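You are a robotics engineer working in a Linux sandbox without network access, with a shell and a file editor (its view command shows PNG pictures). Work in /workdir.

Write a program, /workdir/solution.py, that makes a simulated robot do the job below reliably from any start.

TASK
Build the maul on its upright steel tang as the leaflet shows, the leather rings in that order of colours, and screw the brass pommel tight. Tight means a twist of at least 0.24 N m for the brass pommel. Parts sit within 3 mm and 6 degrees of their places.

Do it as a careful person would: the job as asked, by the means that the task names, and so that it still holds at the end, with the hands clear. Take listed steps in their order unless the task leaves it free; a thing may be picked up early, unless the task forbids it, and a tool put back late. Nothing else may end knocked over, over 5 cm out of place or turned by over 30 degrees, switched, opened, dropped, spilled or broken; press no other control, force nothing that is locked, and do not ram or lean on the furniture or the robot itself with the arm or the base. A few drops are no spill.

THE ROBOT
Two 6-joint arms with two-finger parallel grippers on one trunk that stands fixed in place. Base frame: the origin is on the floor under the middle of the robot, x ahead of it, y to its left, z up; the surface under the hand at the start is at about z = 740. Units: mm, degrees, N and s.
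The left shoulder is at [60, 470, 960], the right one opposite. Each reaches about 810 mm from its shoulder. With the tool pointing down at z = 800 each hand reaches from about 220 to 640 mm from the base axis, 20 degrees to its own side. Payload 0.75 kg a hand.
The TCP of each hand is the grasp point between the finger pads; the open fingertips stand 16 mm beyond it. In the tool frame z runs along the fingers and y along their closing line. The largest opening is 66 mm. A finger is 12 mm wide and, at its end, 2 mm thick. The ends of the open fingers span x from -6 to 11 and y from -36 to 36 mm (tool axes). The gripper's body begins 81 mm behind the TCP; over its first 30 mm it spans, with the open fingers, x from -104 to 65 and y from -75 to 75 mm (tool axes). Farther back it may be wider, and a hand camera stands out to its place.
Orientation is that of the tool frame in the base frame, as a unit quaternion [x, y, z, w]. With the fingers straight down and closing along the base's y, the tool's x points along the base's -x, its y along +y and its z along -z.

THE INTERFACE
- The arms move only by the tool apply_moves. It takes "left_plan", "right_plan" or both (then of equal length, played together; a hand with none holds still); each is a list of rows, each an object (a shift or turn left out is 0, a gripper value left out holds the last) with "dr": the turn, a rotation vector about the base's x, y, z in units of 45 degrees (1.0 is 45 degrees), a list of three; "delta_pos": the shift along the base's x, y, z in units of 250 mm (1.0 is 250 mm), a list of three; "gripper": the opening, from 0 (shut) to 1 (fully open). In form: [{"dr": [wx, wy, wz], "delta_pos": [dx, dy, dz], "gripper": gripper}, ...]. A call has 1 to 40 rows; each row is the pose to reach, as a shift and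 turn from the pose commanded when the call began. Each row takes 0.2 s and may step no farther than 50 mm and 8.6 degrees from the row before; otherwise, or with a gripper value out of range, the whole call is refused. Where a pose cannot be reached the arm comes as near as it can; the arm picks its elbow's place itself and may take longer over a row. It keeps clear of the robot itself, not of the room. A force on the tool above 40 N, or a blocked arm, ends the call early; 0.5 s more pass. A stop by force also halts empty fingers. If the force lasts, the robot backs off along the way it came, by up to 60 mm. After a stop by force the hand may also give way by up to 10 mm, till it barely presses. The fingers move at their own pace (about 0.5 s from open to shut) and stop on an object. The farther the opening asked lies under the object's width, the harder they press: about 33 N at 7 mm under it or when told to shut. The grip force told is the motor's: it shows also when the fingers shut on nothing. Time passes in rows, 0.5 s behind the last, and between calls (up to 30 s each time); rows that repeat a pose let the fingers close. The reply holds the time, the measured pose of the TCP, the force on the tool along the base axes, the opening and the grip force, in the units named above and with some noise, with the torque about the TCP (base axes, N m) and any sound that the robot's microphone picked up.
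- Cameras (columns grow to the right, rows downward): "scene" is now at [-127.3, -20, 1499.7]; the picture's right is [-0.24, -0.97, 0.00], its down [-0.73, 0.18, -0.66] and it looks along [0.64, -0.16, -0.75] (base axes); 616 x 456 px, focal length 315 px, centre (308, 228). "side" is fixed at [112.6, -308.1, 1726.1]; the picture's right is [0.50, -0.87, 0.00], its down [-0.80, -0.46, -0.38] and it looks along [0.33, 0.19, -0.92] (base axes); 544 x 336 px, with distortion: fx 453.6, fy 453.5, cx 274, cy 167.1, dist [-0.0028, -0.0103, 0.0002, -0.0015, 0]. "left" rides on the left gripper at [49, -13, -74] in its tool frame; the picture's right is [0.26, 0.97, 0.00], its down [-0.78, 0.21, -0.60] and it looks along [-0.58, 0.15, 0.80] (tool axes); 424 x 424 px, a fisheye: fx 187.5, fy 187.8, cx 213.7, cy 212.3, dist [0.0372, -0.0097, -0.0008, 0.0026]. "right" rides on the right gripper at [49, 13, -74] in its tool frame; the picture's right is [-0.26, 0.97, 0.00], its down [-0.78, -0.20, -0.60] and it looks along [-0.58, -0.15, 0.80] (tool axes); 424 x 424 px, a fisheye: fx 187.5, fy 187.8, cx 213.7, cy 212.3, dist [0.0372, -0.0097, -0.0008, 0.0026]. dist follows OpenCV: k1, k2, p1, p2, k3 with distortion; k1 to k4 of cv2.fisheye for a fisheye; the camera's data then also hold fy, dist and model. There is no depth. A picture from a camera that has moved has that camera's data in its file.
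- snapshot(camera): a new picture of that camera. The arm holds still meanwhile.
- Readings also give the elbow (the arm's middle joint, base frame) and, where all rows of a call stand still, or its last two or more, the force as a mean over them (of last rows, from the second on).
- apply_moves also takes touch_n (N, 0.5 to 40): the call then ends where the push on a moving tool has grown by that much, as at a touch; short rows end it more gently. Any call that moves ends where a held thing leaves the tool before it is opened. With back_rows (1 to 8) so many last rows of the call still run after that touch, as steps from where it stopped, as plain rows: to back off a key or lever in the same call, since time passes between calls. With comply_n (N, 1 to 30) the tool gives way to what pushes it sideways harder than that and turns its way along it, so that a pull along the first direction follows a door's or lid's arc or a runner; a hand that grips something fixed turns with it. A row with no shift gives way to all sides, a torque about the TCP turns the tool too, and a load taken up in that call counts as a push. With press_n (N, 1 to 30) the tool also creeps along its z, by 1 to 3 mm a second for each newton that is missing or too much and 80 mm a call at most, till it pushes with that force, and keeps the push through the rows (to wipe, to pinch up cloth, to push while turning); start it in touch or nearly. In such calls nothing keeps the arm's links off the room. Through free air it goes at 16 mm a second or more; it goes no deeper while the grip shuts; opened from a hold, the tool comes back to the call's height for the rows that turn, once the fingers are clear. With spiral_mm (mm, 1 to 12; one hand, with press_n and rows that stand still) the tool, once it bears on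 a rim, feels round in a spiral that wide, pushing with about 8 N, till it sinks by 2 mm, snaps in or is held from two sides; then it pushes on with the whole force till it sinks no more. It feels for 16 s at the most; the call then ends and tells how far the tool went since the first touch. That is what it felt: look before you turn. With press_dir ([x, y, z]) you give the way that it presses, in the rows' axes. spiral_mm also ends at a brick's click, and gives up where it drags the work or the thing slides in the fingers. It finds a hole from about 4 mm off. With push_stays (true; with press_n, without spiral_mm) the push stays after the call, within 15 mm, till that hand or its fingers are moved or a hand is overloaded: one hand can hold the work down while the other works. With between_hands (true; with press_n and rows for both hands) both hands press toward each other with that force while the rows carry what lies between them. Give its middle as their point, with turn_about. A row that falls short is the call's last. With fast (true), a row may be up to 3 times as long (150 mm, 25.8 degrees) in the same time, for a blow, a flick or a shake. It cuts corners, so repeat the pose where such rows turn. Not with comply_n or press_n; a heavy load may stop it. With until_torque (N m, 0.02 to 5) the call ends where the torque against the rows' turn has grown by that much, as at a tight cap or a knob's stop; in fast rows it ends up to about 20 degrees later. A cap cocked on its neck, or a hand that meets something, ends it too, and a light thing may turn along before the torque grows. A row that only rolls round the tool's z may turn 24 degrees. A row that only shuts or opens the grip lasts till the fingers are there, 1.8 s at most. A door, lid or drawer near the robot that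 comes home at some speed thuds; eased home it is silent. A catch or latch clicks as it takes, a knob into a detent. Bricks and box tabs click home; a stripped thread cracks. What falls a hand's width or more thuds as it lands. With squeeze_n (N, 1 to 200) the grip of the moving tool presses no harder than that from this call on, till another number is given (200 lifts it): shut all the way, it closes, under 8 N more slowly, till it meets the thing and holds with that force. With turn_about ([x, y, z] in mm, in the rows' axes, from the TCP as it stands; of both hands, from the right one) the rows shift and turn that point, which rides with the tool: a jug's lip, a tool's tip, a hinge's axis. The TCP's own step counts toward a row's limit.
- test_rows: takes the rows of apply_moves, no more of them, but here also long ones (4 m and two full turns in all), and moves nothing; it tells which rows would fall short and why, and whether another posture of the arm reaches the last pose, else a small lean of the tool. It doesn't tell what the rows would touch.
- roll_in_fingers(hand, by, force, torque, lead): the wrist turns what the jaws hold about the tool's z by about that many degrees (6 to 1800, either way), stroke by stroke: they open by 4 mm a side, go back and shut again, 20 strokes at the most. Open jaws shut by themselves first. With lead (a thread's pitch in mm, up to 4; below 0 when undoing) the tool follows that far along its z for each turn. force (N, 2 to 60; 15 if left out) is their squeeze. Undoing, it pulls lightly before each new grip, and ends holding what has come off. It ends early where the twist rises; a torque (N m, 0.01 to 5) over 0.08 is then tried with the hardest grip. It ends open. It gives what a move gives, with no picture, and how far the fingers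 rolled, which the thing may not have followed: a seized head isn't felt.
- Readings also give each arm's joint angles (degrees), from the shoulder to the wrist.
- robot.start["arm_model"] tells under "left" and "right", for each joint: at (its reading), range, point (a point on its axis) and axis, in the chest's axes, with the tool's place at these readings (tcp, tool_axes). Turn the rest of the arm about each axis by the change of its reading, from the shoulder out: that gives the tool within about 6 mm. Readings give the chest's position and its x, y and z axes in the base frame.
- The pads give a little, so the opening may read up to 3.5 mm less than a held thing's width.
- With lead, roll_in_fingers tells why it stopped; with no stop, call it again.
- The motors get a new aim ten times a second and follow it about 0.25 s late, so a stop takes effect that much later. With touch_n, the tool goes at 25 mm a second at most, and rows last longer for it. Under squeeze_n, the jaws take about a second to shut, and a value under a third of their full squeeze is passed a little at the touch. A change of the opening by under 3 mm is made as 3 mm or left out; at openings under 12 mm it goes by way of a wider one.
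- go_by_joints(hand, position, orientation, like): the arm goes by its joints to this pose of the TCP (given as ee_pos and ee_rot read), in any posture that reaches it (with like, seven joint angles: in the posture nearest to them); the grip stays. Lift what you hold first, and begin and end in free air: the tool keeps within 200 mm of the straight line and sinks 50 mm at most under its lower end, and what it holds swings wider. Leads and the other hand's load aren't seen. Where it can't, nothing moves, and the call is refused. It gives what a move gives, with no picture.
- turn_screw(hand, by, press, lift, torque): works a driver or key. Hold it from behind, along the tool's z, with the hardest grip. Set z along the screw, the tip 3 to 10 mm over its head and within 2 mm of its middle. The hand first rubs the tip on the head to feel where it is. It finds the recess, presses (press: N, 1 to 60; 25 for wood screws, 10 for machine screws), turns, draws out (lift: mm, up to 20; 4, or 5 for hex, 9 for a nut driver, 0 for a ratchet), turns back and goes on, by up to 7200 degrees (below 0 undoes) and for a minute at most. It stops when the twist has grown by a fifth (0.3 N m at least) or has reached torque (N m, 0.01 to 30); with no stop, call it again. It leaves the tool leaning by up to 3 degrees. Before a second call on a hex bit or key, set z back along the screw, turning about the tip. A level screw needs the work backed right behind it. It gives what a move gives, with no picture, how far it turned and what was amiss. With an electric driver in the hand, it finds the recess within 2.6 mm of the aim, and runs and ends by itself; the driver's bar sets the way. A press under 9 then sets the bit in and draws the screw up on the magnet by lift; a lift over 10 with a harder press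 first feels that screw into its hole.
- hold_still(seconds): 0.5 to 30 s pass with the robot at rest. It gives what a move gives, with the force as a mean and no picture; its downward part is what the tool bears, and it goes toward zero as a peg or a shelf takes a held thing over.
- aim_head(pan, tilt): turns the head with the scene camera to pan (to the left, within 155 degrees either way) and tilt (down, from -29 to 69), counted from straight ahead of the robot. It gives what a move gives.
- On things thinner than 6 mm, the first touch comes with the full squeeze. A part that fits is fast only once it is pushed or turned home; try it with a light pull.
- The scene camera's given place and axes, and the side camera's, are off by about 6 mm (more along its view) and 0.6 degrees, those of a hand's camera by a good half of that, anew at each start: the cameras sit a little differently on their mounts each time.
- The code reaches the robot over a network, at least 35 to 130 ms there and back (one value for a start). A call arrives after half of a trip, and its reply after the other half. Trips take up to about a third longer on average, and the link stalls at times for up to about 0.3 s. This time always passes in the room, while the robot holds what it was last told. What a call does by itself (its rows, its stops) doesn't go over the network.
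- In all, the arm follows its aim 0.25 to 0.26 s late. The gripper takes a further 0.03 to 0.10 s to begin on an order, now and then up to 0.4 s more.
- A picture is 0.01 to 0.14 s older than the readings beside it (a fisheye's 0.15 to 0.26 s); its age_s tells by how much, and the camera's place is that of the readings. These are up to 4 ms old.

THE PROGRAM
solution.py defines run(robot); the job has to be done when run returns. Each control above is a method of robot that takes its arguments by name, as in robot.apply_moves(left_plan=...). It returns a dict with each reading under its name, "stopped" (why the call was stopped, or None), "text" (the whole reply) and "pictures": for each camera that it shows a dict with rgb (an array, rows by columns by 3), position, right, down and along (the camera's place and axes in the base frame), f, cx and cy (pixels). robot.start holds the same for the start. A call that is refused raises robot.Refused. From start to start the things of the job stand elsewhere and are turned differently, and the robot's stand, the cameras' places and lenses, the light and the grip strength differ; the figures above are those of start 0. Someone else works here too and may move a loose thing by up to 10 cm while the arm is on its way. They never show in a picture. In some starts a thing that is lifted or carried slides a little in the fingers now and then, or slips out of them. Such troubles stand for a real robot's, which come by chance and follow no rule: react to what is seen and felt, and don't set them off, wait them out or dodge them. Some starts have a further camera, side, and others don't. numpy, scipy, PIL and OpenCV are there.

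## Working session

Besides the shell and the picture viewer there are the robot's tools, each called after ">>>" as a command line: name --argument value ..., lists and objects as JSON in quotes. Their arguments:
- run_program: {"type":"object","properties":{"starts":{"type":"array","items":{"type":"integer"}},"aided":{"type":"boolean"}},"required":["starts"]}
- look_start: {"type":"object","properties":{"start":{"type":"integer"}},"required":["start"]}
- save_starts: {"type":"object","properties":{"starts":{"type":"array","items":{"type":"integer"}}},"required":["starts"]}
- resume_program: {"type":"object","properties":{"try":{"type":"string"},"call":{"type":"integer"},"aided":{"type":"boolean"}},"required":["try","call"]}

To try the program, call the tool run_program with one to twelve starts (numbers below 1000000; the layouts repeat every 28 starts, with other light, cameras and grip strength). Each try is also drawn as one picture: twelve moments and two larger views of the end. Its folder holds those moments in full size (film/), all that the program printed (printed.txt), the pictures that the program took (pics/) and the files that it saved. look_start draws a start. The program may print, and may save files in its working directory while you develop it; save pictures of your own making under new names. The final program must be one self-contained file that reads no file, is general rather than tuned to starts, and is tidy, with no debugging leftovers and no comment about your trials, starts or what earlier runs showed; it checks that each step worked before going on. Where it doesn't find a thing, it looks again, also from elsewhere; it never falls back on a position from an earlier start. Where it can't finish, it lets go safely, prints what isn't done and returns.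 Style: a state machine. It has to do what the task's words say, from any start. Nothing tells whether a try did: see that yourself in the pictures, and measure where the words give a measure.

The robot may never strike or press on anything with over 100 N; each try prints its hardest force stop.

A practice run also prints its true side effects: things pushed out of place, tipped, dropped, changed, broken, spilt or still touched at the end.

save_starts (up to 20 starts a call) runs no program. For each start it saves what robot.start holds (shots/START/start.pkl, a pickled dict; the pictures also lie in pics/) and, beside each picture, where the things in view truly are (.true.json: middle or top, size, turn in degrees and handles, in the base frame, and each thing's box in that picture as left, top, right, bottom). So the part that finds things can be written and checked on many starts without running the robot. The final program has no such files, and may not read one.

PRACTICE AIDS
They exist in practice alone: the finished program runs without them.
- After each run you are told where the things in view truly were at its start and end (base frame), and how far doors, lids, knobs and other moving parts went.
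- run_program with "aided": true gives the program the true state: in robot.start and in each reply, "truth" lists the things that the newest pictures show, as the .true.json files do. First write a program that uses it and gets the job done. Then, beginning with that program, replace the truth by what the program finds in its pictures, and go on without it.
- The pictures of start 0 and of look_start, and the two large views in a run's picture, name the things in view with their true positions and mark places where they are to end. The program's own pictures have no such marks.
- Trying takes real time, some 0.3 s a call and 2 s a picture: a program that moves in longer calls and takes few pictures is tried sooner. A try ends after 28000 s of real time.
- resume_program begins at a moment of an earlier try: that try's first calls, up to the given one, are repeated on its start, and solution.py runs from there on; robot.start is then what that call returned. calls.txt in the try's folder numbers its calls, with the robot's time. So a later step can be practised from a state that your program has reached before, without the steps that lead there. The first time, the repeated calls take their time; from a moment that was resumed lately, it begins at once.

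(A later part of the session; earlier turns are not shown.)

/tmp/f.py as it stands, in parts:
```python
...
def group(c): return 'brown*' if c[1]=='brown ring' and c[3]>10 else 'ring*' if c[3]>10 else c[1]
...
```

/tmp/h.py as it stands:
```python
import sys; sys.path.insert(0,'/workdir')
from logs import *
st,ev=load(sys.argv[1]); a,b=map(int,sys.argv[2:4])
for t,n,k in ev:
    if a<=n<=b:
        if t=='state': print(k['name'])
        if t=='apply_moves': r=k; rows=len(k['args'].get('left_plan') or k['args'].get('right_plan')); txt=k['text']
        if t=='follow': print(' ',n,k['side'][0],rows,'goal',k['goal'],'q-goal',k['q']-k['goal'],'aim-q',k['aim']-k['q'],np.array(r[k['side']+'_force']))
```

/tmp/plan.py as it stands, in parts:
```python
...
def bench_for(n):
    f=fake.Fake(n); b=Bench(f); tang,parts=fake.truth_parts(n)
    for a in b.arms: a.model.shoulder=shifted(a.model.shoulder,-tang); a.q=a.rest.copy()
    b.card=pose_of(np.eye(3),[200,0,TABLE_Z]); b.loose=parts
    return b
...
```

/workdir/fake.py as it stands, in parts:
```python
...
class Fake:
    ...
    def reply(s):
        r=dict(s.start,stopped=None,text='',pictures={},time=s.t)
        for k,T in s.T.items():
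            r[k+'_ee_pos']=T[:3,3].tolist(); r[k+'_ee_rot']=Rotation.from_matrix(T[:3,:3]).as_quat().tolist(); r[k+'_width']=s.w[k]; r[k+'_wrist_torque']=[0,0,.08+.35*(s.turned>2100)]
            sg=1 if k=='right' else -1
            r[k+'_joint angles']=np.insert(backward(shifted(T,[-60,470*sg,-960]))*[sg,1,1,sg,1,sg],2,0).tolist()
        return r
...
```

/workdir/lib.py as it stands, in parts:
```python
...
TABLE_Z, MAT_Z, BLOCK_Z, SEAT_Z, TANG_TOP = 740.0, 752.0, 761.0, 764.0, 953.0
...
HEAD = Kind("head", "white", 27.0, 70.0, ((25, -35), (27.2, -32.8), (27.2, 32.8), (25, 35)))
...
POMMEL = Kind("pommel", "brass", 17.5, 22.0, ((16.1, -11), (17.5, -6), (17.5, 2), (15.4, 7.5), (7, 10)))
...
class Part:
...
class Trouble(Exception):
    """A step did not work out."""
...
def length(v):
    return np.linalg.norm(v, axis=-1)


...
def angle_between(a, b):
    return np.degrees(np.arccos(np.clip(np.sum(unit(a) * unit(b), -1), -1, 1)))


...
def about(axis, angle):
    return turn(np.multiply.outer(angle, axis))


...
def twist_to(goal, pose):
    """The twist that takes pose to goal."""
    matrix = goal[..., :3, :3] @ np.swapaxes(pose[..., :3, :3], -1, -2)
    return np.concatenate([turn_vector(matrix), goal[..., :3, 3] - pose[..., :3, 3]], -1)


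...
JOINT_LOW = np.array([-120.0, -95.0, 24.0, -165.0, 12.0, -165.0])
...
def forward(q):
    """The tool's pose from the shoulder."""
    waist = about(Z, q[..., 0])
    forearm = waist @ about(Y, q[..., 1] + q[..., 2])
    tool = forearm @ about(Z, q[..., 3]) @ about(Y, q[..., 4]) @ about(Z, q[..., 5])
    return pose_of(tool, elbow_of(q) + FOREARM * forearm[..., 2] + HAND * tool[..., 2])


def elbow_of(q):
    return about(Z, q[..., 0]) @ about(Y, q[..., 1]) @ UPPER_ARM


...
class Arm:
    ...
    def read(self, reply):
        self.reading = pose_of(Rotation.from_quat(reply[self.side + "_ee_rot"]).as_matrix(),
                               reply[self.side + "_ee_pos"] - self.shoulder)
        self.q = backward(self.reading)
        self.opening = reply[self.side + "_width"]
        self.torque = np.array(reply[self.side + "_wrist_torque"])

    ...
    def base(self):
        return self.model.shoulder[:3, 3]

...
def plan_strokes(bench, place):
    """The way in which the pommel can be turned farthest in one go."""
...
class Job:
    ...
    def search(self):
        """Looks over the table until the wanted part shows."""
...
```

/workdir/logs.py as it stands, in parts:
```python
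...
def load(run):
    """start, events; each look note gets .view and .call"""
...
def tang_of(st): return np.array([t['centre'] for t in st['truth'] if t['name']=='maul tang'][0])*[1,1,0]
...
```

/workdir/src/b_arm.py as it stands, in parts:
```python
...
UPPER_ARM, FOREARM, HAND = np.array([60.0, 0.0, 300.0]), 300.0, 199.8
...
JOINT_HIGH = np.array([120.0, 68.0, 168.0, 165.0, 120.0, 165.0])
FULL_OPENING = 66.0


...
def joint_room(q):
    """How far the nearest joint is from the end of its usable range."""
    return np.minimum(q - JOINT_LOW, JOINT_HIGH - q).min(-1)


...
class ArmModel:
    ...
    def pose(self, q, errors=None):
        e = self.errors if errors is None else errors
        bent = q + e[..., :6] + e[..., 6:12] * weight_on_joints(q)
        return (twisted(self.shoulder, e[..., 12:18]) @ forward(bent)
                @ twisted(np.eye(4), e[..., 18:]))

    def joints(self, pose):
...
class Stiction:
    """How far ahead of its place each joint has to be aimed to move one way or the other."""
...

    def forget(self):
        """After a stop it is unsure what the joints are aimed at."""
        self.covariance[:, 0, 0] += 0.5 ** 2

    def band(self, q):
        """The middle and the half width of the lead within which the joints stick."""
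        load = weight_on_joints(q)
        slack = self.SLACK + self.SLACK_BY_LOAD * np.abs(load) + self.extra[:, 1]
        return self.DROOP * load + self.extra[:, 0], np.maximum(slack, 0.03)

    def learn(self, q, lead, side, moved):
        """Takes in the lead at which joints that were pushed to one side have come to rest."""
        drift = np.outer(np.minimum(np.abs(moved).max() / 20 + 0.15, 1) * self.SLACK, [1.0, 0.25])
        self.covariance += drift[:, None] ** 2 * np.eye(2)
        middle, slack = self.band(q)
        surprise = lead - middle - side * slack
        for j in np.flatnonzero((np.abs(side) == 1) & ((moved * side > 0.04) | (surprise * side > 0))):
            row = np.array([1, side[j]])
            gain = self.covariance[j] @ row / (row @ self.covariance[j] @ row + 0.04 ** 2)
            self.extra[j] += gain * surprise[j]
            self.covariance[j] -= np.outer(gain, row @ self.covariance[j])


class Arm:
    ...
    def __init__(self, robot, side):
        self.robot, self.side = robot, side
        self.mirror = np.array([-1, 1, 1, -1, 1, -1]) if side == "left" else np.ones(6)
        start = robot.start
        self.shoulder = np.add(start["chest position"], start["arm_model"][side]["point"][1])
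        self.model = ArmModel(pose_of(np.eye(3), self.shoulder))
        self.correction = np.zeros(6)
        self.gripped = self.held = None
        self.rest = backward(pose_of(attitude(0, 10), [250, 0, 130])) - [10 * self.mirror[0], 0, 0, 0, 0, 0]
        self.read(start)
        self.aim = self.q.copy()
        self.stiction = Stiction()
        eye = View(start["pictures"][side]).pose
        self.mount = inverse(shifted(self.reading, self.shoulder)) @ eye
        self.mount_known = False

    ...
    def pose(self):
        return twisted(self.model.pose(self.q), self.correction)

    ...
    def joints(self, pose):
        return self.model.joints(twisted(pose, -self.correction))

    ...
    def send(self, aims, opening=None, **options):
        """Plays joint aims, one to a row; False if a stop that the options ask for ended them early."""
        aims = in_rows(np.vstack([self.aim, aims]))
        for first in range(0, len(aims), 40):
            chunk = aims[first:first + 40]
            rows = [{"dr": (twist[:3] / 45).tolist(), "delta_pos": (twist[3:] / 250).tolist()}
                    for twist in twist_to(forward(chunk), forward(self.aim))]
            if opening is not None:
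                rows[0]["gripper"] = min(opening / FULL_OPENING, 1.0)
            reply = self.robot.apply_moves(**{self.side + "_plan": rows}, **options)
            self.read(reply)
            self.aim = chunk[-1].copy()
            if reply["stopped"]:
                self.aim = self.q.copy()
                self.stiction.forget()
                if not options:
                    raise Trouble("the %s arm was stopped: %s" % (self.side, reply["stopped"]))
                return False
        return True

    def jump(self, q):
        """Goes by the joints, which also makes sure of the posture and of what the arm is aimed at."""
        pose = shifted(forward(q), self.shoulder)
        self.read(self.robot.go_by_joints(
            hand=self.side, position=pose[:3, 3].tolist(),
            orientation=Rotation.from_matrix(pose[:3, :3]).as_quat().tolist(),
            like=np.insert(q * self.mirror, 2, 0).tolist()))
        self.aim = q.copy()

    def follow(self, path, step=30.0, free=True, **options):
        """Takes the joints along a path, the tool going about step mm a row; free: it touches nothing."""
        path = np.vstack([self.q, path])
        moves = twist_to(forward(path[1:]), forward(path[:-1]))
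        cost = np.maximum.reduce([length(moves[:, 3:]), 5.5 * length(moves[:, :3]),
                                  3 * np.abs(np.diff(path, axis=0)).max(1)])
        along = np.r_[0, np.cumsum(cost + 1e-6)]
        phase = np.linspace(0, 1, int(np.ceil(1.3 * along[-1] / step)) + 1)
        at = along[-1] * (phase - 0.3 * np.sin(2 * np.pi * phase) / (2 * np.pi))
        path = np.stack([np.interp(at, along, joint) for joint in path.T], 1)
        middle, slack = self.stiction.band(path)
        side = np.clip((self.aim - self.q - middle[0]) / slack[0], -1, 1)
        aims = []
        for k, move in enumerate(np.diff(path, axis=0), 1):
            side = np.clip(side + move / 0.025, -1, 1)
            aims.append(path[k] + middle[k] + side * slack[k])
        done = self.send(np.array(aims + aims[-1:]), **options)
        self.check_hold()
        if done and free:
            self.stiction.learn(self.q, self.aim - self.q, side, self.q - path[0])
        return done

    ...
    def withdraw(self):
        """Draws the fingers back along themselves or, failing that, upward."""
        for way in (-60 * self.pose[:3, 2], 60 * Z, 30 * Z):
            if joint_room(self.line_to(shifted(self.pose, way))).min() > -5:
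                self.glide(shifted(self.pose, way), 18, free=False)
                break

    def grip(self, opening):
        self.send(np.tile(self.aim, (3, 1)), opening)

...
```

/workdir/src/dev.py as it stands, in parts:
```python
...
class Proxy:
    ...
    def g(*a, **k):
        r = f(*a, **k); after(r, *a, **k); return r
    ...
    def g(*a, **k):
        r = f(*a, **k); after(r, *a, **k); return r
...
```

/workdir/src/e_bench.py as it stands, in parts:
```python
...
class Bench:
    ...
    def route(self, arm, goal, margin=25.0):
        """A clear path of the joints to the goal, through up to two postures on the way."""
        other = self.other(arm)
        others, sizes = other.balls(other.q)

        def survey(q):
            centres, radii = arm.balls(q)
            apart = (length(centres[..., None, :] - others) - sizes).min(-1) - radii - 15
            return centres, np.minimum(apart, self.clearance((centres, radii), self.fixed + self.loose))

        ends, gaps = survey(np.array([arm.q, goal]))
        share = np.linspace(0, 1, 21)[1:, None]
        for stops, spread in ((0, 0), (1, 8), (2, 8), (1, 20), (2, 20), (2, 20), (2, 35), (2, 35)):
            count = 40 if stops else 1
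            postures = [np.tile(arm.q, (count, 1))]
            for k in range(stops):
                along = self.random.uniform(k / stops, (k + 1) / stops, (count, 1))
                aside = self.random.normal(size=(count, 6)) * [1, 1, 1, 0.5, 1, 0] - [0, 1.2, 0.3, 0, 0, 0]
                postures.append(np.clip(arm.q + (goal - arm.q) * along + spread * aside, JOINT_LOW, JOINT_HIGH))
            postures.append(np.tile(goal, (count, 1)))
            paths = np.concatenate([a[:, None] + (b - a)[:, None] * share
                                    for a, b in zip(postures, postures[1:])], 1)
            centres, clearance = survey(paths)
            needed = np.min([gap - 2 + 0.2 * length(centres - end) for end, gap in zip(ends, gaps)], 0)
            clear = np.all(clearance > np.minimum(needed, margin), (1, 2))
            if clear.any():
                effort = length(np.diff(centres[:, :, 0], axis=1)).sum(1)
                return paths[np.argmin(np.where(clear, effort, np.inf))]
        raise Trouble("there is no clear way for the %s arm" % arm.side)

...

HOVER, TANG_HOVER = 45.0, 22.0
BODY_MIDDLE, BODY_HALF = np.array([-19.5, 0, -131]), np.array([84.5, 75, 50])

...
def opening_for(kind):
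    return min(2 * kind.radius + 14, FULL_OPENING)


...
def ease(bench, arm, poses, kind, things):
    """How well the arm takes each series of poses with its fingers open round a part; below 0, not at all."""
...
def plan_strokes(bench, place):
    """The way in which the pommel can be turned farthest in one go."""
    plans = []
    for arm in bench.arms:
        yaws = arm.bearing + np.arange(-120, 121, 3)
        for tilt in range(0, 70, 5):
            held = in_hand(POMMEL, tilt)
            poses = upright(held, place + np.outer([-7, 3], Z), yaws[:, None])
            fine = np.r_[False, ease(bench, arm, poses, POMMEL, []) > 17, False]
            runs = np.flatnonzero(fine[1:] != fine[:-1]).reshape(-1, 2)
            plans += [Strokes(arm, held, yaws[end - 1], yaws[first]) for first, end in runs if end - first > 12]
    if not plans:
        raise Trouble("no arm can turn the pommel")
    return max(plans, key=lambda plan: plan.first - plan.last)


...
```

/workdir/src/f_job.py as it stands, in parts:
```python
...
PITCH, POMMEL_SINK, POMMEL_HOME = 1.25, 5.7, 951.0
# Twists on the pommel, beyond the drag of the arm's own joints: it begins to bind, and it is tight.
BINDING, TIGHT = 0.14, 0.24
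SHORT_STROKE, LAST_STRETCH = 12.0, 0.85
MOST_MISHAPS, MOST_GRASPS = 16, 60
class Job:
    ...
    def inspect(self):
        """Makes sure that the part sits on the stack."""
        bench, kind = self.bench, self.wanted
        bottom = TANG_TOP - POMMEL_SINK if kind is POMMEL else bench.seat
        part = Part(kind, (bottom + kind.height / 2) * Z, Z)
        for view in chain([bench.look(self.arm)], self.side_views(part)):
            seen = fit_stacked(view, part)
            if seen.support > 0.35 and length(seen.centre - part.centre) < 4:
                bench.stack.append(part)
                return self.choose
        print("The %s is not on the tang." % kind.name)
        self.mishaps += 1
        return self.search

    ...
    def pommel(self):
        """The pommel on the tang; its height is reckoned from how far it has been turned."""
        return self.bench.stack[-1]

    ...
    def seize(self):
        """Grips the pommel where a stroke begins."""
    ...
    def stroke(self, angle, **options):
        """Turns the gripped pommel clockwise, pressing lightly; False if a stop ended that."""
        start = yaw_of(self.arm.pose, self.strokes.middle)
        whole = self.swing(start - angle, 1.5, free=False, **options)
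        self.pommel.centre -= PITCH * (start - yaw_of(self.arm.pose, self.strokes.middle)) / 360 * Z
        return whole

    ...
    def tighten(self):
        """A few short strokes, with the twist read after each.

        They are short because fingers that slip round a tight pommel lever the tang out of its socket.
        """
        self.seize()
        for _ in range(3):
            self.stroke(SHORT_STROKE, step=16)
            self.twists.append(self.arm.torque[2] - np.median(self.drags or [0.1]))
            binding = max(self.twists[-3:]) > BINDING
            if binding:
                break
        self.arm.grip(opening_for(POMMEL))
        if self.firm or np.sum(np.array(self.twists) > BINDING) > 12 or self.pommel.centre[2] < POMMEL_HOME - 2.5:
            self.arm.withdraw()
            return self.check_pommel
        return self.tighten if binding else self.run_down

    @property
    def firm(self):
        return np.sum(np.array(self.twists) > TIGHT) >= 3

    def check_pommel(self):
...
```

```bash
cd /workdir; grep -n -B4 -A8 '!!' runs/014_start46/trace.txt | cut -c1-200; python - <<'E'
import sys; sys.path.insert(0,'/workdir')
from logs import *
import re
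txt=open('runs/014_start46/trace.txt').read()
n=int(re.search(r'recover \[call (\d+)',txt).group(1))
st,ev=load('014_start46')
for t,m,k in ev:
    if n-4<=m<=n+1 and t=='apply_moves': print(m,[r.get('gripper') for r in k['args'].get('left_plan') or k['args'].get('right_plan')][:3],k['time'],k['left_width'],k['left_finger_force'],k['right_width'])
E
```

```text
212-     stroke True yaw -83 off [ 0.5 -0.5  0.3 -0.2 -0.7  1.9] [-11.6   2.6  -0.2] [-0.04, -0.11, 0.13] w 33.70 [(array([ -1.,   1., 958.]), 0, -10.0)]
213-run_down [call 412, 674 s]
214-     stroke True yaw -83 off [ 0.1 -0.5 -0.2  0.9 -1.1  2.3] [-11.    3.7   0.3] [-0.09, 0.07, 0.03] w 34.10 [(array([  0.,   0., 957.]), 0, -105.0)]
215-run_down [call 416, 688 s]
216:   !! Trouble('the fingers do not close on the pommel')
217-recover [call 421, 697 s]
218-choose [call 424, 700 s]
219-reach_pommel [call 424, 700 s]
220-run_down [call 432, 716 s]
221-     stroke True yaw -82 off [-0.2 -0.3  0.6  1.6 -0.   4.8] [-10.9   3.8   4.5] [-0.12, 0.0, 0.11] w 34.60 [(array([  1.,  -1., 957.]), 0, 159.0)]
222-run_down [call 439, 728 s]
223-     stroke True yaw -83 off [ 0.2 -0.3  0.   0.5 -0.6  1.5] [-11.1   2.8   1. ] [-0.16, 0.08, 0.1] w 34.50 [(array([ -1.,   0., 957.]), 0, 63.0)]
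224-run_down [call 444, 742 s]
417 [None, None, None] 692.3 49.1 0.1 48.8
418 [None, None] 693.2 49.1 0.1 48.8
419 [None, None, None] 694.4 49.1 0.0 48.8
420 [None, None, None] 695.6 49.1 0.1 48.8
421 [0.0, None, None] 697.3 0.0 18.7 48.8
422 [0.7424242424242424, None, None] 698.7 48.8 0.1 48.8
```

```bash
cd /workdir; export OMP_NUM_THREADS=1 OPENBLAS_NUM_THREADS=1; python /tmp/h.py 014_start46 408 440 | cut -c1-200; python - <<'E'
import sys; sys.path.insert(0,'/workdir')
from logs import *
st,ev=load('014_start46'); tang=tang_of(st)
for t,m,k in ev:
    if 412<=m<=424 and t=='apply_moves': print(m,k['time'],k['left_ee_pos'],k['left_width'],k['left_joint angles'],[(np.array(x['centre'])-tang,x['tilt']) for x in k['truth'] if 'pommel' in x['name']])
E
```

```text
run_down
  409 l 21 goal [-46.1  58.4  28.5  45.2  69.5 -67.5] q-goal [ 0.   0.4 -0.8 -0.1  0.2  0.6] aim-q [-0.4 -1.2  0.1  0.5 -0.3 -0.4] [ 2.6 -0.9  2.7]
  411 l 25 goal [-21.6  59.1  27.6 -53.3  70.   70. ] q-goal [-0.3 -0.8  0.9  0.7 -0.7 -0. ] aim-q [ 0.5  0.  -1.7 -0.2  0.6 -0.2] [-11.6   2.6  -0.2]
run_down
  413 l 21 goal [-46.1  58.4  28.6  45.3  69.5 -67.6] q-goal [ 0.  -0.7  1.3  0.1 -0.6  0.2] aim-q [-0.4 -0.1 -2.   0.4  0.5 -0. ] [-8.3 10.2 -0.7]
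  415 l 25 goal [-21.6  58.9  28.  -53.4  69.7  70.1] q-goal [-0.1  0.9 -2.3  0.5  0.8 -0.7] aim-q [ 0.3 -1.   0.3 -0.  -0.3  0.5] [-11.    3.7   0.3]
run_down
  417 l 21 goal [-46.1  58.3  28.7  45.3  69.4 -67.7] q-goal [-0.   1.  -1.9  0.   0.7  0.8] aim-q [-0.4 -1.1 -0.1  0.4 -0.2 -0.6] [-8.8 10.4 -0.5]
  418 l 2 goal [-46.1  58.3  28.7  45.3  69.4 -67.7] q-goal [-0.1  0.9 -3.2 -0.2  1.5  0.8] aim-q [ 0.3 -2.9  2.1  0.6 -1.1 -1. ] [-6.3  5.2 -1.8]
  419 l 3 goal [-46.1  58.3  28.7  45.3  69.4 -67.7] q-goal [-0.   0.   1.6  0.1 -0.8 -0.7] aim-q [ 0.3 -2.9  0.5  0.5 -0.  -0.3] [ 10.4 -12.1  -0.1]
  420 l 3 goal [-46.1  58.3  28.7  45.3  69.4 -67.7] q-goal [-0.   0.1 -2.  -0.1 -0.   0.4] aim-q [ 0.3 -2.8  0.3  0.5  0.  -0.4] [ 10.  -10.6  -0.7]
recover
  423 l 6 goal [-50.1  47.1  40.5  47.6  71.2 -72.9] q-goal [-0.1  0.2 -0.1 -0.1  0.5  0. ] aim-q [-0.3 -3.   1.1  0.6 -0.4 -0.6] [ 9.8 -9.7  1. ]
choose
reach_pommel
  426 l 17 goal [-33.7  27.2  80.1  -5.2  20.    2.5] q-goal [-0.2  0.1  1.4  1.6  0.  -1.2] aim-q [ 0.5 -0.5 -1.1 -1.  -0.4  0.8] [-6.1  4.4  0.4]
  428 l 7 goal [-33.8  37.3  68.3  -4.4  21.6   1.8] q-goal [-0.   0.1 -0.1  1.4  0.5 -0.1] aim-q [ 0.5 -0.6 -1.  -0.9 -0.5  0.9] [-7.   4.4 -0.7]
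  429 l 11 goal [-21.6  59.5  26.5 -53.   70.3  69.4] q-goal [ 0.1 -0.4  0.9 -0.3 -1.   0.7] aim-q [ 0.4 -0.3 -1.8 -0.4  0.6 -0.2] [-6.8  2.5  0.2]
  431 l 21 goal [-46.1  58.8  27.7  45.2  69.7 -67.2] q-goal [ 0.   0.6 -1.1 -0.6  0.8  0.2] aim-q [-0.3 -0.9 -0.7  0.1 -0.3  0.2] [-8.6  9.5 -1.2]
run_down
  433 l 2 goal [-46.1  58.5  28.5  45.2  69.5 -67.6] q-goal [ 0.  -0.1 -0.5 -0.7  0.2  0.1] aim-q [-0.3 -3.1  0.7  0.4 -0.6 -0.2] [ 7.7 -7.1 -0.7]
  434 l 2 goal [-46.1  58.5  28.5  45.2  69.5 -67.6] q-goal [-0.1  0.   0.5  0.  -0.2 -0.2] aim-q [-0.2 -0.9  0.2  0.3 -0.3 -0. ] [ 2.  -0.7  2. ]
  435 l 2 goal [-46.1  58.5  28.5  45.2  69.5 -67.6] q-goal [-0.   0.  -0.7 -0.2  0.   0.6] aim-q [ 0.4 -3.  -0.1  0.2 -0.2 -0.1] [-0.8 -0.8 -3.1]
  436 l 2 goal [-46.1  58.5  28.5  45.2  69.5 -67.6] q-goal [ 0.  -1.   1.3 -0.2 -0.6 -0.1] aim-q [ 0.4 -2.1 -0.7  0.5  0.3  0. ] [ 10.1 -11.   -0.1]
  438 l 25 goal [-21.6  58.9  27.9 -53.4  69.6  70.1] q-goal [-0.  -0.2 -0.5  0.3 -0.2 -0.7] aim-q [ 0.5 -0.1 -0.4  0.2  0.   0.6] [-10.9   3.8   4.5]
run_down
  440 l 21 goal [-46.1  58.4  28.5  45.2  69.5 -67.7] q-goal [ 0.2 -0.3  1.5 -0.  -0.9 -0.2] aim-q [-0.4 -0.  -2.3  0.2  0.7  0.3] [-9.4  9.8 -1. ]
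412 673.6 [620.9, 87.2, 970.7] 48.8 [21.6, 59.5, 0.0, 26.7, 52.3, 70.4, -69.7] [(array([  0.,   0., 958.]), 0)]
413 678.4 [615.5, 84.8, 954.6] 48.8 [46.0, 57.9, 0.0, 29.5, -45.2, 69.0, 67.3] [(array([  0.,   0., 958.]), 0)]
414 679.8 [615.8, 83.8, 954.7] 34.2 [46.1, 58.8, 0.0, 27.8, -45.3, 69.8, 67.1] [(array([  0.,   0., 958.]), 0)]
415 686.1 [621.6, 85.4, 974.6] 34.1 [21.6, 60.1, 0.0, 25.2, 52.8, 70.7, -69.3] [(array([  0.,   0., 957.]), 0)]
416 687.5 [621.5, 86.3, 970.1] 49.1 [21.6, 60.3, 0.0, 25.3, 52.4, 70.8, -69.5] [(array([  0.,   0., 957.]), 0)]
417 692.3 [616.9, 83.4, 954.7] 49.1 [46.1, 59.4, 0.0, 26.7, -45.3, 70.1, 66.9] [(array([  0.,   0., 957.]), 0)]
418 693.2 [616.8, 83.3, 963.3] 49.1 [46.1, 59.6, 0.0, 24.7, -44.8, 71.2, 66.5] [(array([  0.,   0., 957.]), 0)]
419 694.4 [614.9, 84.4, 944.6] 49.1 [46.1, 58.5, 0.0, 30.0, -45.4, 68.8, 68.3] [(array([  0.,   0., 957.]), 0)]
420 695.6 [618.2, 81.3, 966.3] 49.1 [46.1, 58.6, 0.0, 26.3, -45.1, 69.6, 67.0] [(array([  0.,   0., 957.]), 0)]
421 697.3 [620.7, 86.0, 975.4] 0.0 [45.7, 58.2, 0.0, 25.6, -45.3, 70.1, 66.9] [(array([  0.,   0., 957.]), 0)]
422 698.7 [620.3, 85.9, 975.0] 48.8 [45.7, 58.3, 0.0, 25.5, -45.1, 70.2, 66.9] [(array([  0.,   0., 957.]), 0)]
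423 700.5 [570.1, 76.6, 1006.3] 48.8 [50.2, 47.3, 0.0, 40.5, -47.5, 71.6, 72.9] [(array([  0.,   0., 957.]), 0)]
```

```bash
cd /workdir; export OMP_NUM_THREADS=1 OPENBLAS_NUM_THREADS=1; cat > /tmp/lag.py <<'E'
import sys,glob; sys.path.insert(0,'/workdir')
from logs import *
def reach(q): return elbow_of(q*[0,1,1,1,1,1])[...,0]+300*np.sin(np.radians(q[...,1]+q[...,2]))
for d in sorted(glob.glob('/workdir/runs/%s_*'%sys.argv[1])):
    st,ev=load(d.split('/')[-1]); A=[];G=[];R=[];rows=[]
    for t,n,k in ev:
        if t=='apply_moves': rows.append(len(k['args'].get('left_plan') or k['args'].get('right_plan')))
        if t=='follow':
            a=twist_to(forward(k['aim']),forward(k['q'])); g=twist_to(forward(k['goal']),forward(k['q'])); A.append([length(a[3:]),length(a[:3])]); G.append([length(g[3:]),length(g[:3])]); R.append(reach(k['goal']))
    print(d[-7:],'aim',np.max(A,0),'goal',np.max(G,0),np.percentile(G,99,0),'least reach %.0f'%min(R),'40-row calls',sum(r==40 for r in rows))
E
python /tmp/lag.py 014
cat > /tmp/sp.py <<'E'
import sys; sys.path.insert(0,'/tmp')
from plan import *
import lib
for n in range(28):
    b=bench_for(n); b.stack=[Part(HEAD,799*Z,Z)]; out=[]
    for low in (24,32,38,44):
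        lib.JOINT_LOW[2]=low
        try: s=plan_strokes(b,958*Z); out.append('%s%3d/%2d'%(s.arm.side[0],s.first-s.last,angle_between(s.held.axis,-Z)))
        except Trouble: out.append('  none ')
    print(n,*out,'dist %.0f'%min(length(a.base[:2]) for a in b.arms))
E
python /tmp/sp.py
```

```text
start31 aim [45.9  4.4] goal [14.9  2. ] [9.9 1.5] least reach 215 40-row calls 1
start34 aim [43.4  3.9] goal [10.5  2.1] [8.6 1.3] least reach 215 40-row calls 2
start35 aim [44.   4.3] goal [14.6  2.1] [10.1  1.3] least reach 215 40-row calls 0
start40 aim [44.6  3.8] goal [12.1  1.6] [8.3 1.2] least reach 215 40-row calls 1
start43 aim [42.6  4.1] goal [12.3  1.6] [8.5 1.1] least reach 215 40-row calls 0
start44 aim [45.   4.3] goal [20.5  7.2] [16.6  6.9] least reach 215 40-row calls 0
start46 aim [39.1  3.7] goal [12.7  1.7] [9.5 1.3] least reach 215 40-row calls 0
start48 aim [41.4  3.9] goal [33.2  4.1] [8.2 1.3] least reach 215 40-row calls 1
start49 aim [40.3  4.9] goal [19.8 35.1] [16.4  6.2] least reach 215 40-row calls 0
start50 aim [969.9 179.4] goal [842.6 178.3] [471.1 142.7] least reach 195 40-row calls 28
start53 aim [43.9  4.1] goal [15.3  1.9] [12.5  1.8] least reach 215 40-row calls 0
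start54 aim [40.5  4.2] goal [12.3  1.9] [7.2 1.3] least reach 210 40-row calls 5
0 r240/ 0 r240/ 0 r240/ 0 r240/ 0 dist 500
1 r240/ 0 r240/ 0 r240/ 0 r240/ 0 dist 516
2 r126/50 r120/50 r114/50 r108/50 dist 640
3 r126/50 r120/50 r114/50 r108/50 dist 640
4 r240/ 0 r240/ 0 r240/ 0 r240/ 0 dist 516
5 r 84/60 r 78/60 r 72/60 r 66/60 dist 710
6 r126/50 r120/50 r114/50 r108/50 dist 640
7 r 84/60 r 78/60 r 72/60 r 66/60 dist 711
8 l102/54 l 96/54 l 96/54 l 90/54 dist 676
9 r108/54 r102/54 r 96/54 r 90/54 dist 672
10 r108/54 r102/54 r 96/54 r 90/54 dist 672
11 r240/ 0 r240/ 0 r240/ 0 r240/ 0 dist 516
12 r126/50 r120/50 r114/50 r108/50 dist 640
13 r174/34 r168/34 r162/40 r156/40 dist 570
14 r240/ 0 r240/ 0 r240/ 0 r240/ 0 dist 531
15 r126/50 r120/50 r114/50 r108/50 dist 640
16 l102/54 l 96/54 l 96/54 l 90/54 dist 676
17 r126/50 r120/50 r114/50 r108/50 dist 640
18 l 96/54 l 96/54 l 90/54 l 84/54 dist 684
19 r240/ 0 r240/ 0 r240/ 0 r240/ 0 dist 500
20 r126/50 r120/50 r114/50 r108/50 dist 640
21 r126/50 r120/50 r114/50 r108/50 dist 640
22 r174/34 r168/34 r162/40 r156/40 dist 570
23 r240/ 0 r240/ 0 r240/ 0 r240/ 0 dist 516
24 r174/ 4 r174/40 r168/40 r162/45 dist 564
25 r126/50 r120/45 r120/50 r114/50 dist 635
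26 r174/34 r168/34 r162/40 r156/40 dist 570
27 r126/50 r120/50 r114/50 r108/50 dist 640
```

```bash
cd /workdir; cp -r src /tmp/src_014; python - <<'E'
import re
def sub(f,a,b):
    s=open(f).read(); assert s.count(a)==1,(f,a,s.count(a)); open(f,'w').write(s.replace(a,b))
B='src/b_arm.py'
sub(B,'''FULL_OPENING = 66.0
''','''LEAST_REACH, FULL_OPENING = 100.0, 66.0
''')
sub(B,'''    """How far the nearest joint is from the end of its usable range."""
    return np.minimum(q - JOINT_LOW, JOINT_HIGH - q).min(-1)
''','''    """How far the nearest joint is from the end of its usable range, or the wrist from over the shoulder."""
    reach = (about(Y, q[..., 1]) @ UPPER_ARM)[..., 0] + FOREARM * np.sin(np.radians(q[..., 1] + q[..., 2]))
    return np.minimum(np.minimum(q - JOINT_LOW, JOINT_HIGH - q).min(-1), (reach - LEAST_REACH) / 5)
''')
sub(B,'''    def forget(self):
        """After a stop it is unsure what the joints are aimed at."""
        self.covariance[:, 0, 0] += 0.5 ** 2

''','')
sub(B,'''        surprise = lead - middle - side * slack
''','''        surprise = np.clip(lead - middle - side * slack, -1.5, 1.5)
''')
sub(B,'''        self.aim = self.q.copy()
        self.stiction = Stiction()
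''','''        self.aim, self.aim_known = self.q.copy(), True
        self.stiction = Stiction()
''')
sub(B,'''            if reply["stopped"]:
                self.aim = self.q.copy()
                self.stiction.forget()
                if not options:
                    raise Trouble("the %s arm was stopped: %s" % (self.side, reply["stopped"]))
                return False
        return True
''','''            lag = twist_to(forward(self.aim), self.reading)
            if reply["stopped"] or length(lag[3:]) > 80 or length(lag[:3]) > 12:
                self.aim, self.aim_known = self.q.copy(), False
                if options and reply["stopped"]:
                    return False
                raise Trouble("the %s arm did not arrive: %s" % (self.side, reply["stopped"] or "it fell short"))
        return True
''')
sub(B,'''        self.aim = q.copy()

''','''        self.aim, self.aim_known = q.copy(), True

''')
sub(B,'''        path = np.vstack([self.q, path])
        moves = twist_to(forward(path[1:]), forward(path[:-1]))
        cost''','''        if free and not self.aim_known:
            self.jump(self.q + self.stiction.band(self.q)[0])
        path = np.vstack([self.q, path])
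        moves = twist_to(forward(path[1:]), forward(path[:-1]))
        cost''')
sub(B,'''        """Draws the fingers back along themselves or, failing that, upward."""
        for way in (-60 * self.pose[:3, 2], 60 * Z, 30 * Z):
''','''        """Draws the fingers back along themselves or, failing that, up past the tang's tip."""
        for way in (-60 * self.pose[:3, 2], max(TANG_TOP + 35 - self.pose[2, 3], 45) * Z, 30 * Z):
''')
E_='src/e_bench.py'
sub(E_,'''        share = np.linspace(0, 1, 21)[1:, None]
''','''        least_room = min(joint_room(arm.q), joint_room(goal), 0) - 1
        share = (1 - np.cos(np.linspace(0, np.pi, 29)[1:, None])) / 2
''')
sub(E_,'''            clear = np.all(clearance > np.minimum(needed, margin), (1, 2))
''','''            clear = np.all(clearance > np.minimum(needed, margin), (1, 2)) & (joint_room(paths).min(1) > least_room)
''')
sub(E_,'''            fine = np.r_[False, ease(bench, arm, poses, POMMEL, []) > 17, False]
''','''            bent = arm.joints(poses)[..., 2].min(-1) > STEADY_ELBOW
            fine = np.r_[False, bent & (ease(bench, arm, poses, POMMEL, []) > 17), False]
''')
sub(E_,'''HOVER, TANG_HOVER = 45.0, 22.0
''','''HOVER, TANG_HOVER, STEADY_ELBOW = 45.0, 22.0, 38.0
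''')
F='src/f_job.py'
sub(F,'''BINDING, TIGHT = 0.14, 0.24
''','''BINDING, TIGHT = 0.14, 0.27
''')
sub(F,'''        """A few short strokes, with the twist read after each.

        They are short because fingers that slip round a tight pommel lever the tang out of its socket.
        """
        self.seize()
        for _ in range(3):
            self.stroke(SHORT_STROKE, step=16)
            self.twists.append(self.arm.torque[2] - np.median(self.drags or [0.1]))
            binding = max(self.twists[-3:]) > BINDING
            if binding:
                break
        self.arm.grip(opening_for(POMMEL))
        if self.firm or np.sum(np.array(self.twists) > BINDING) > 12 or self.pommel.centre[2] < POMMEL_HOME - 2.5:
            self.arm.withdraw()
            return self.check_pommel
        return self.tighten if binding else self.run_down

    @property
    def firm(self):
        return np.sum(np.array(self.twists) > TIGHT) >= 3
''','''        """Up to three short strokes in one grip; the greatest twist is noted.

        That brings the pads onto the pommel's flats; slipping farther would lever the tang out of its socket.
        """
        self.seize()
        twist = 0.0
        for _ in range(3):
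            if twist < TIGHT:
                self.stroke(SHORT_STROKE, step=16)
                twist = max(twist, self.arm.torque[2] - np.median(self.drags or [0.1]))
        self.twists.append(twist)
        self.arm.grip(opening_for(POMMEL))
        if self.firm or self.grips_over(BINDING) > 12 or self.pommel.centre[2] < POMMEL_HOME - 2.5:
            self.arm.withdraw()
            return self.check_pommel
        return self.tighten if twist > BINDING else self.run_down

    def grips_over(self, twist):
        return sum(felt >= twist for felt in self.twists)

    @property
    def firm(self):
        return self.grips_over(TIGHT) >= 3
''')
sub(F,'seen.support > 0.35 and length(seen.centre - part.centre) < 4','seen.support > 0.45 and length(seen.centre - part.centre) < 4')
E
sh build.sh dev.py; export OMP_NUM_THREADS=1 OPENBLAS_NUM_THREADS=1; time python fake.py 2 18 0; grep -h stacked runs/01[34]_*/trace.txt | awk '{for(i=1;i<=NF;i++) if($i ~ /^s[01]\./) print $i}' | sort | uniq -c | head -20
```

```text
The leaflet's rings: black, brown, brown, white, red, white, brown, black
Done: the maul is built and its pommel is tight.
calls 449 time 786 cpu 25
The leaflet's rings: black, brown, brown, white, red, white, brown, black
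Done: the maul is built and its pommel is tight.
calls 504 time 889 cpu 25
The leaflet's rings: black, brown, brown, white, red, white, brown, black
Done: the maul is built and its pommel is tight.
calls 386 time 676 cpu 19
      3 s0.00
      1 s0.01
      1 s0.02
      1 s0.35
      1 s0.46
      1 s0.50
      1 s0.52
      1 s0.53
      1 s0.54
      2 s0.56
      2 s0.57
      1 s0.58
      3 s0.59
      4 s0.60
      1 s0.61
      2 s0.62
      2 s0.64
      1 s0.65
      3 s0.66
      2 s0.67
real	1m10.277s
user	1m7.865s
sys	0m1.752s
```

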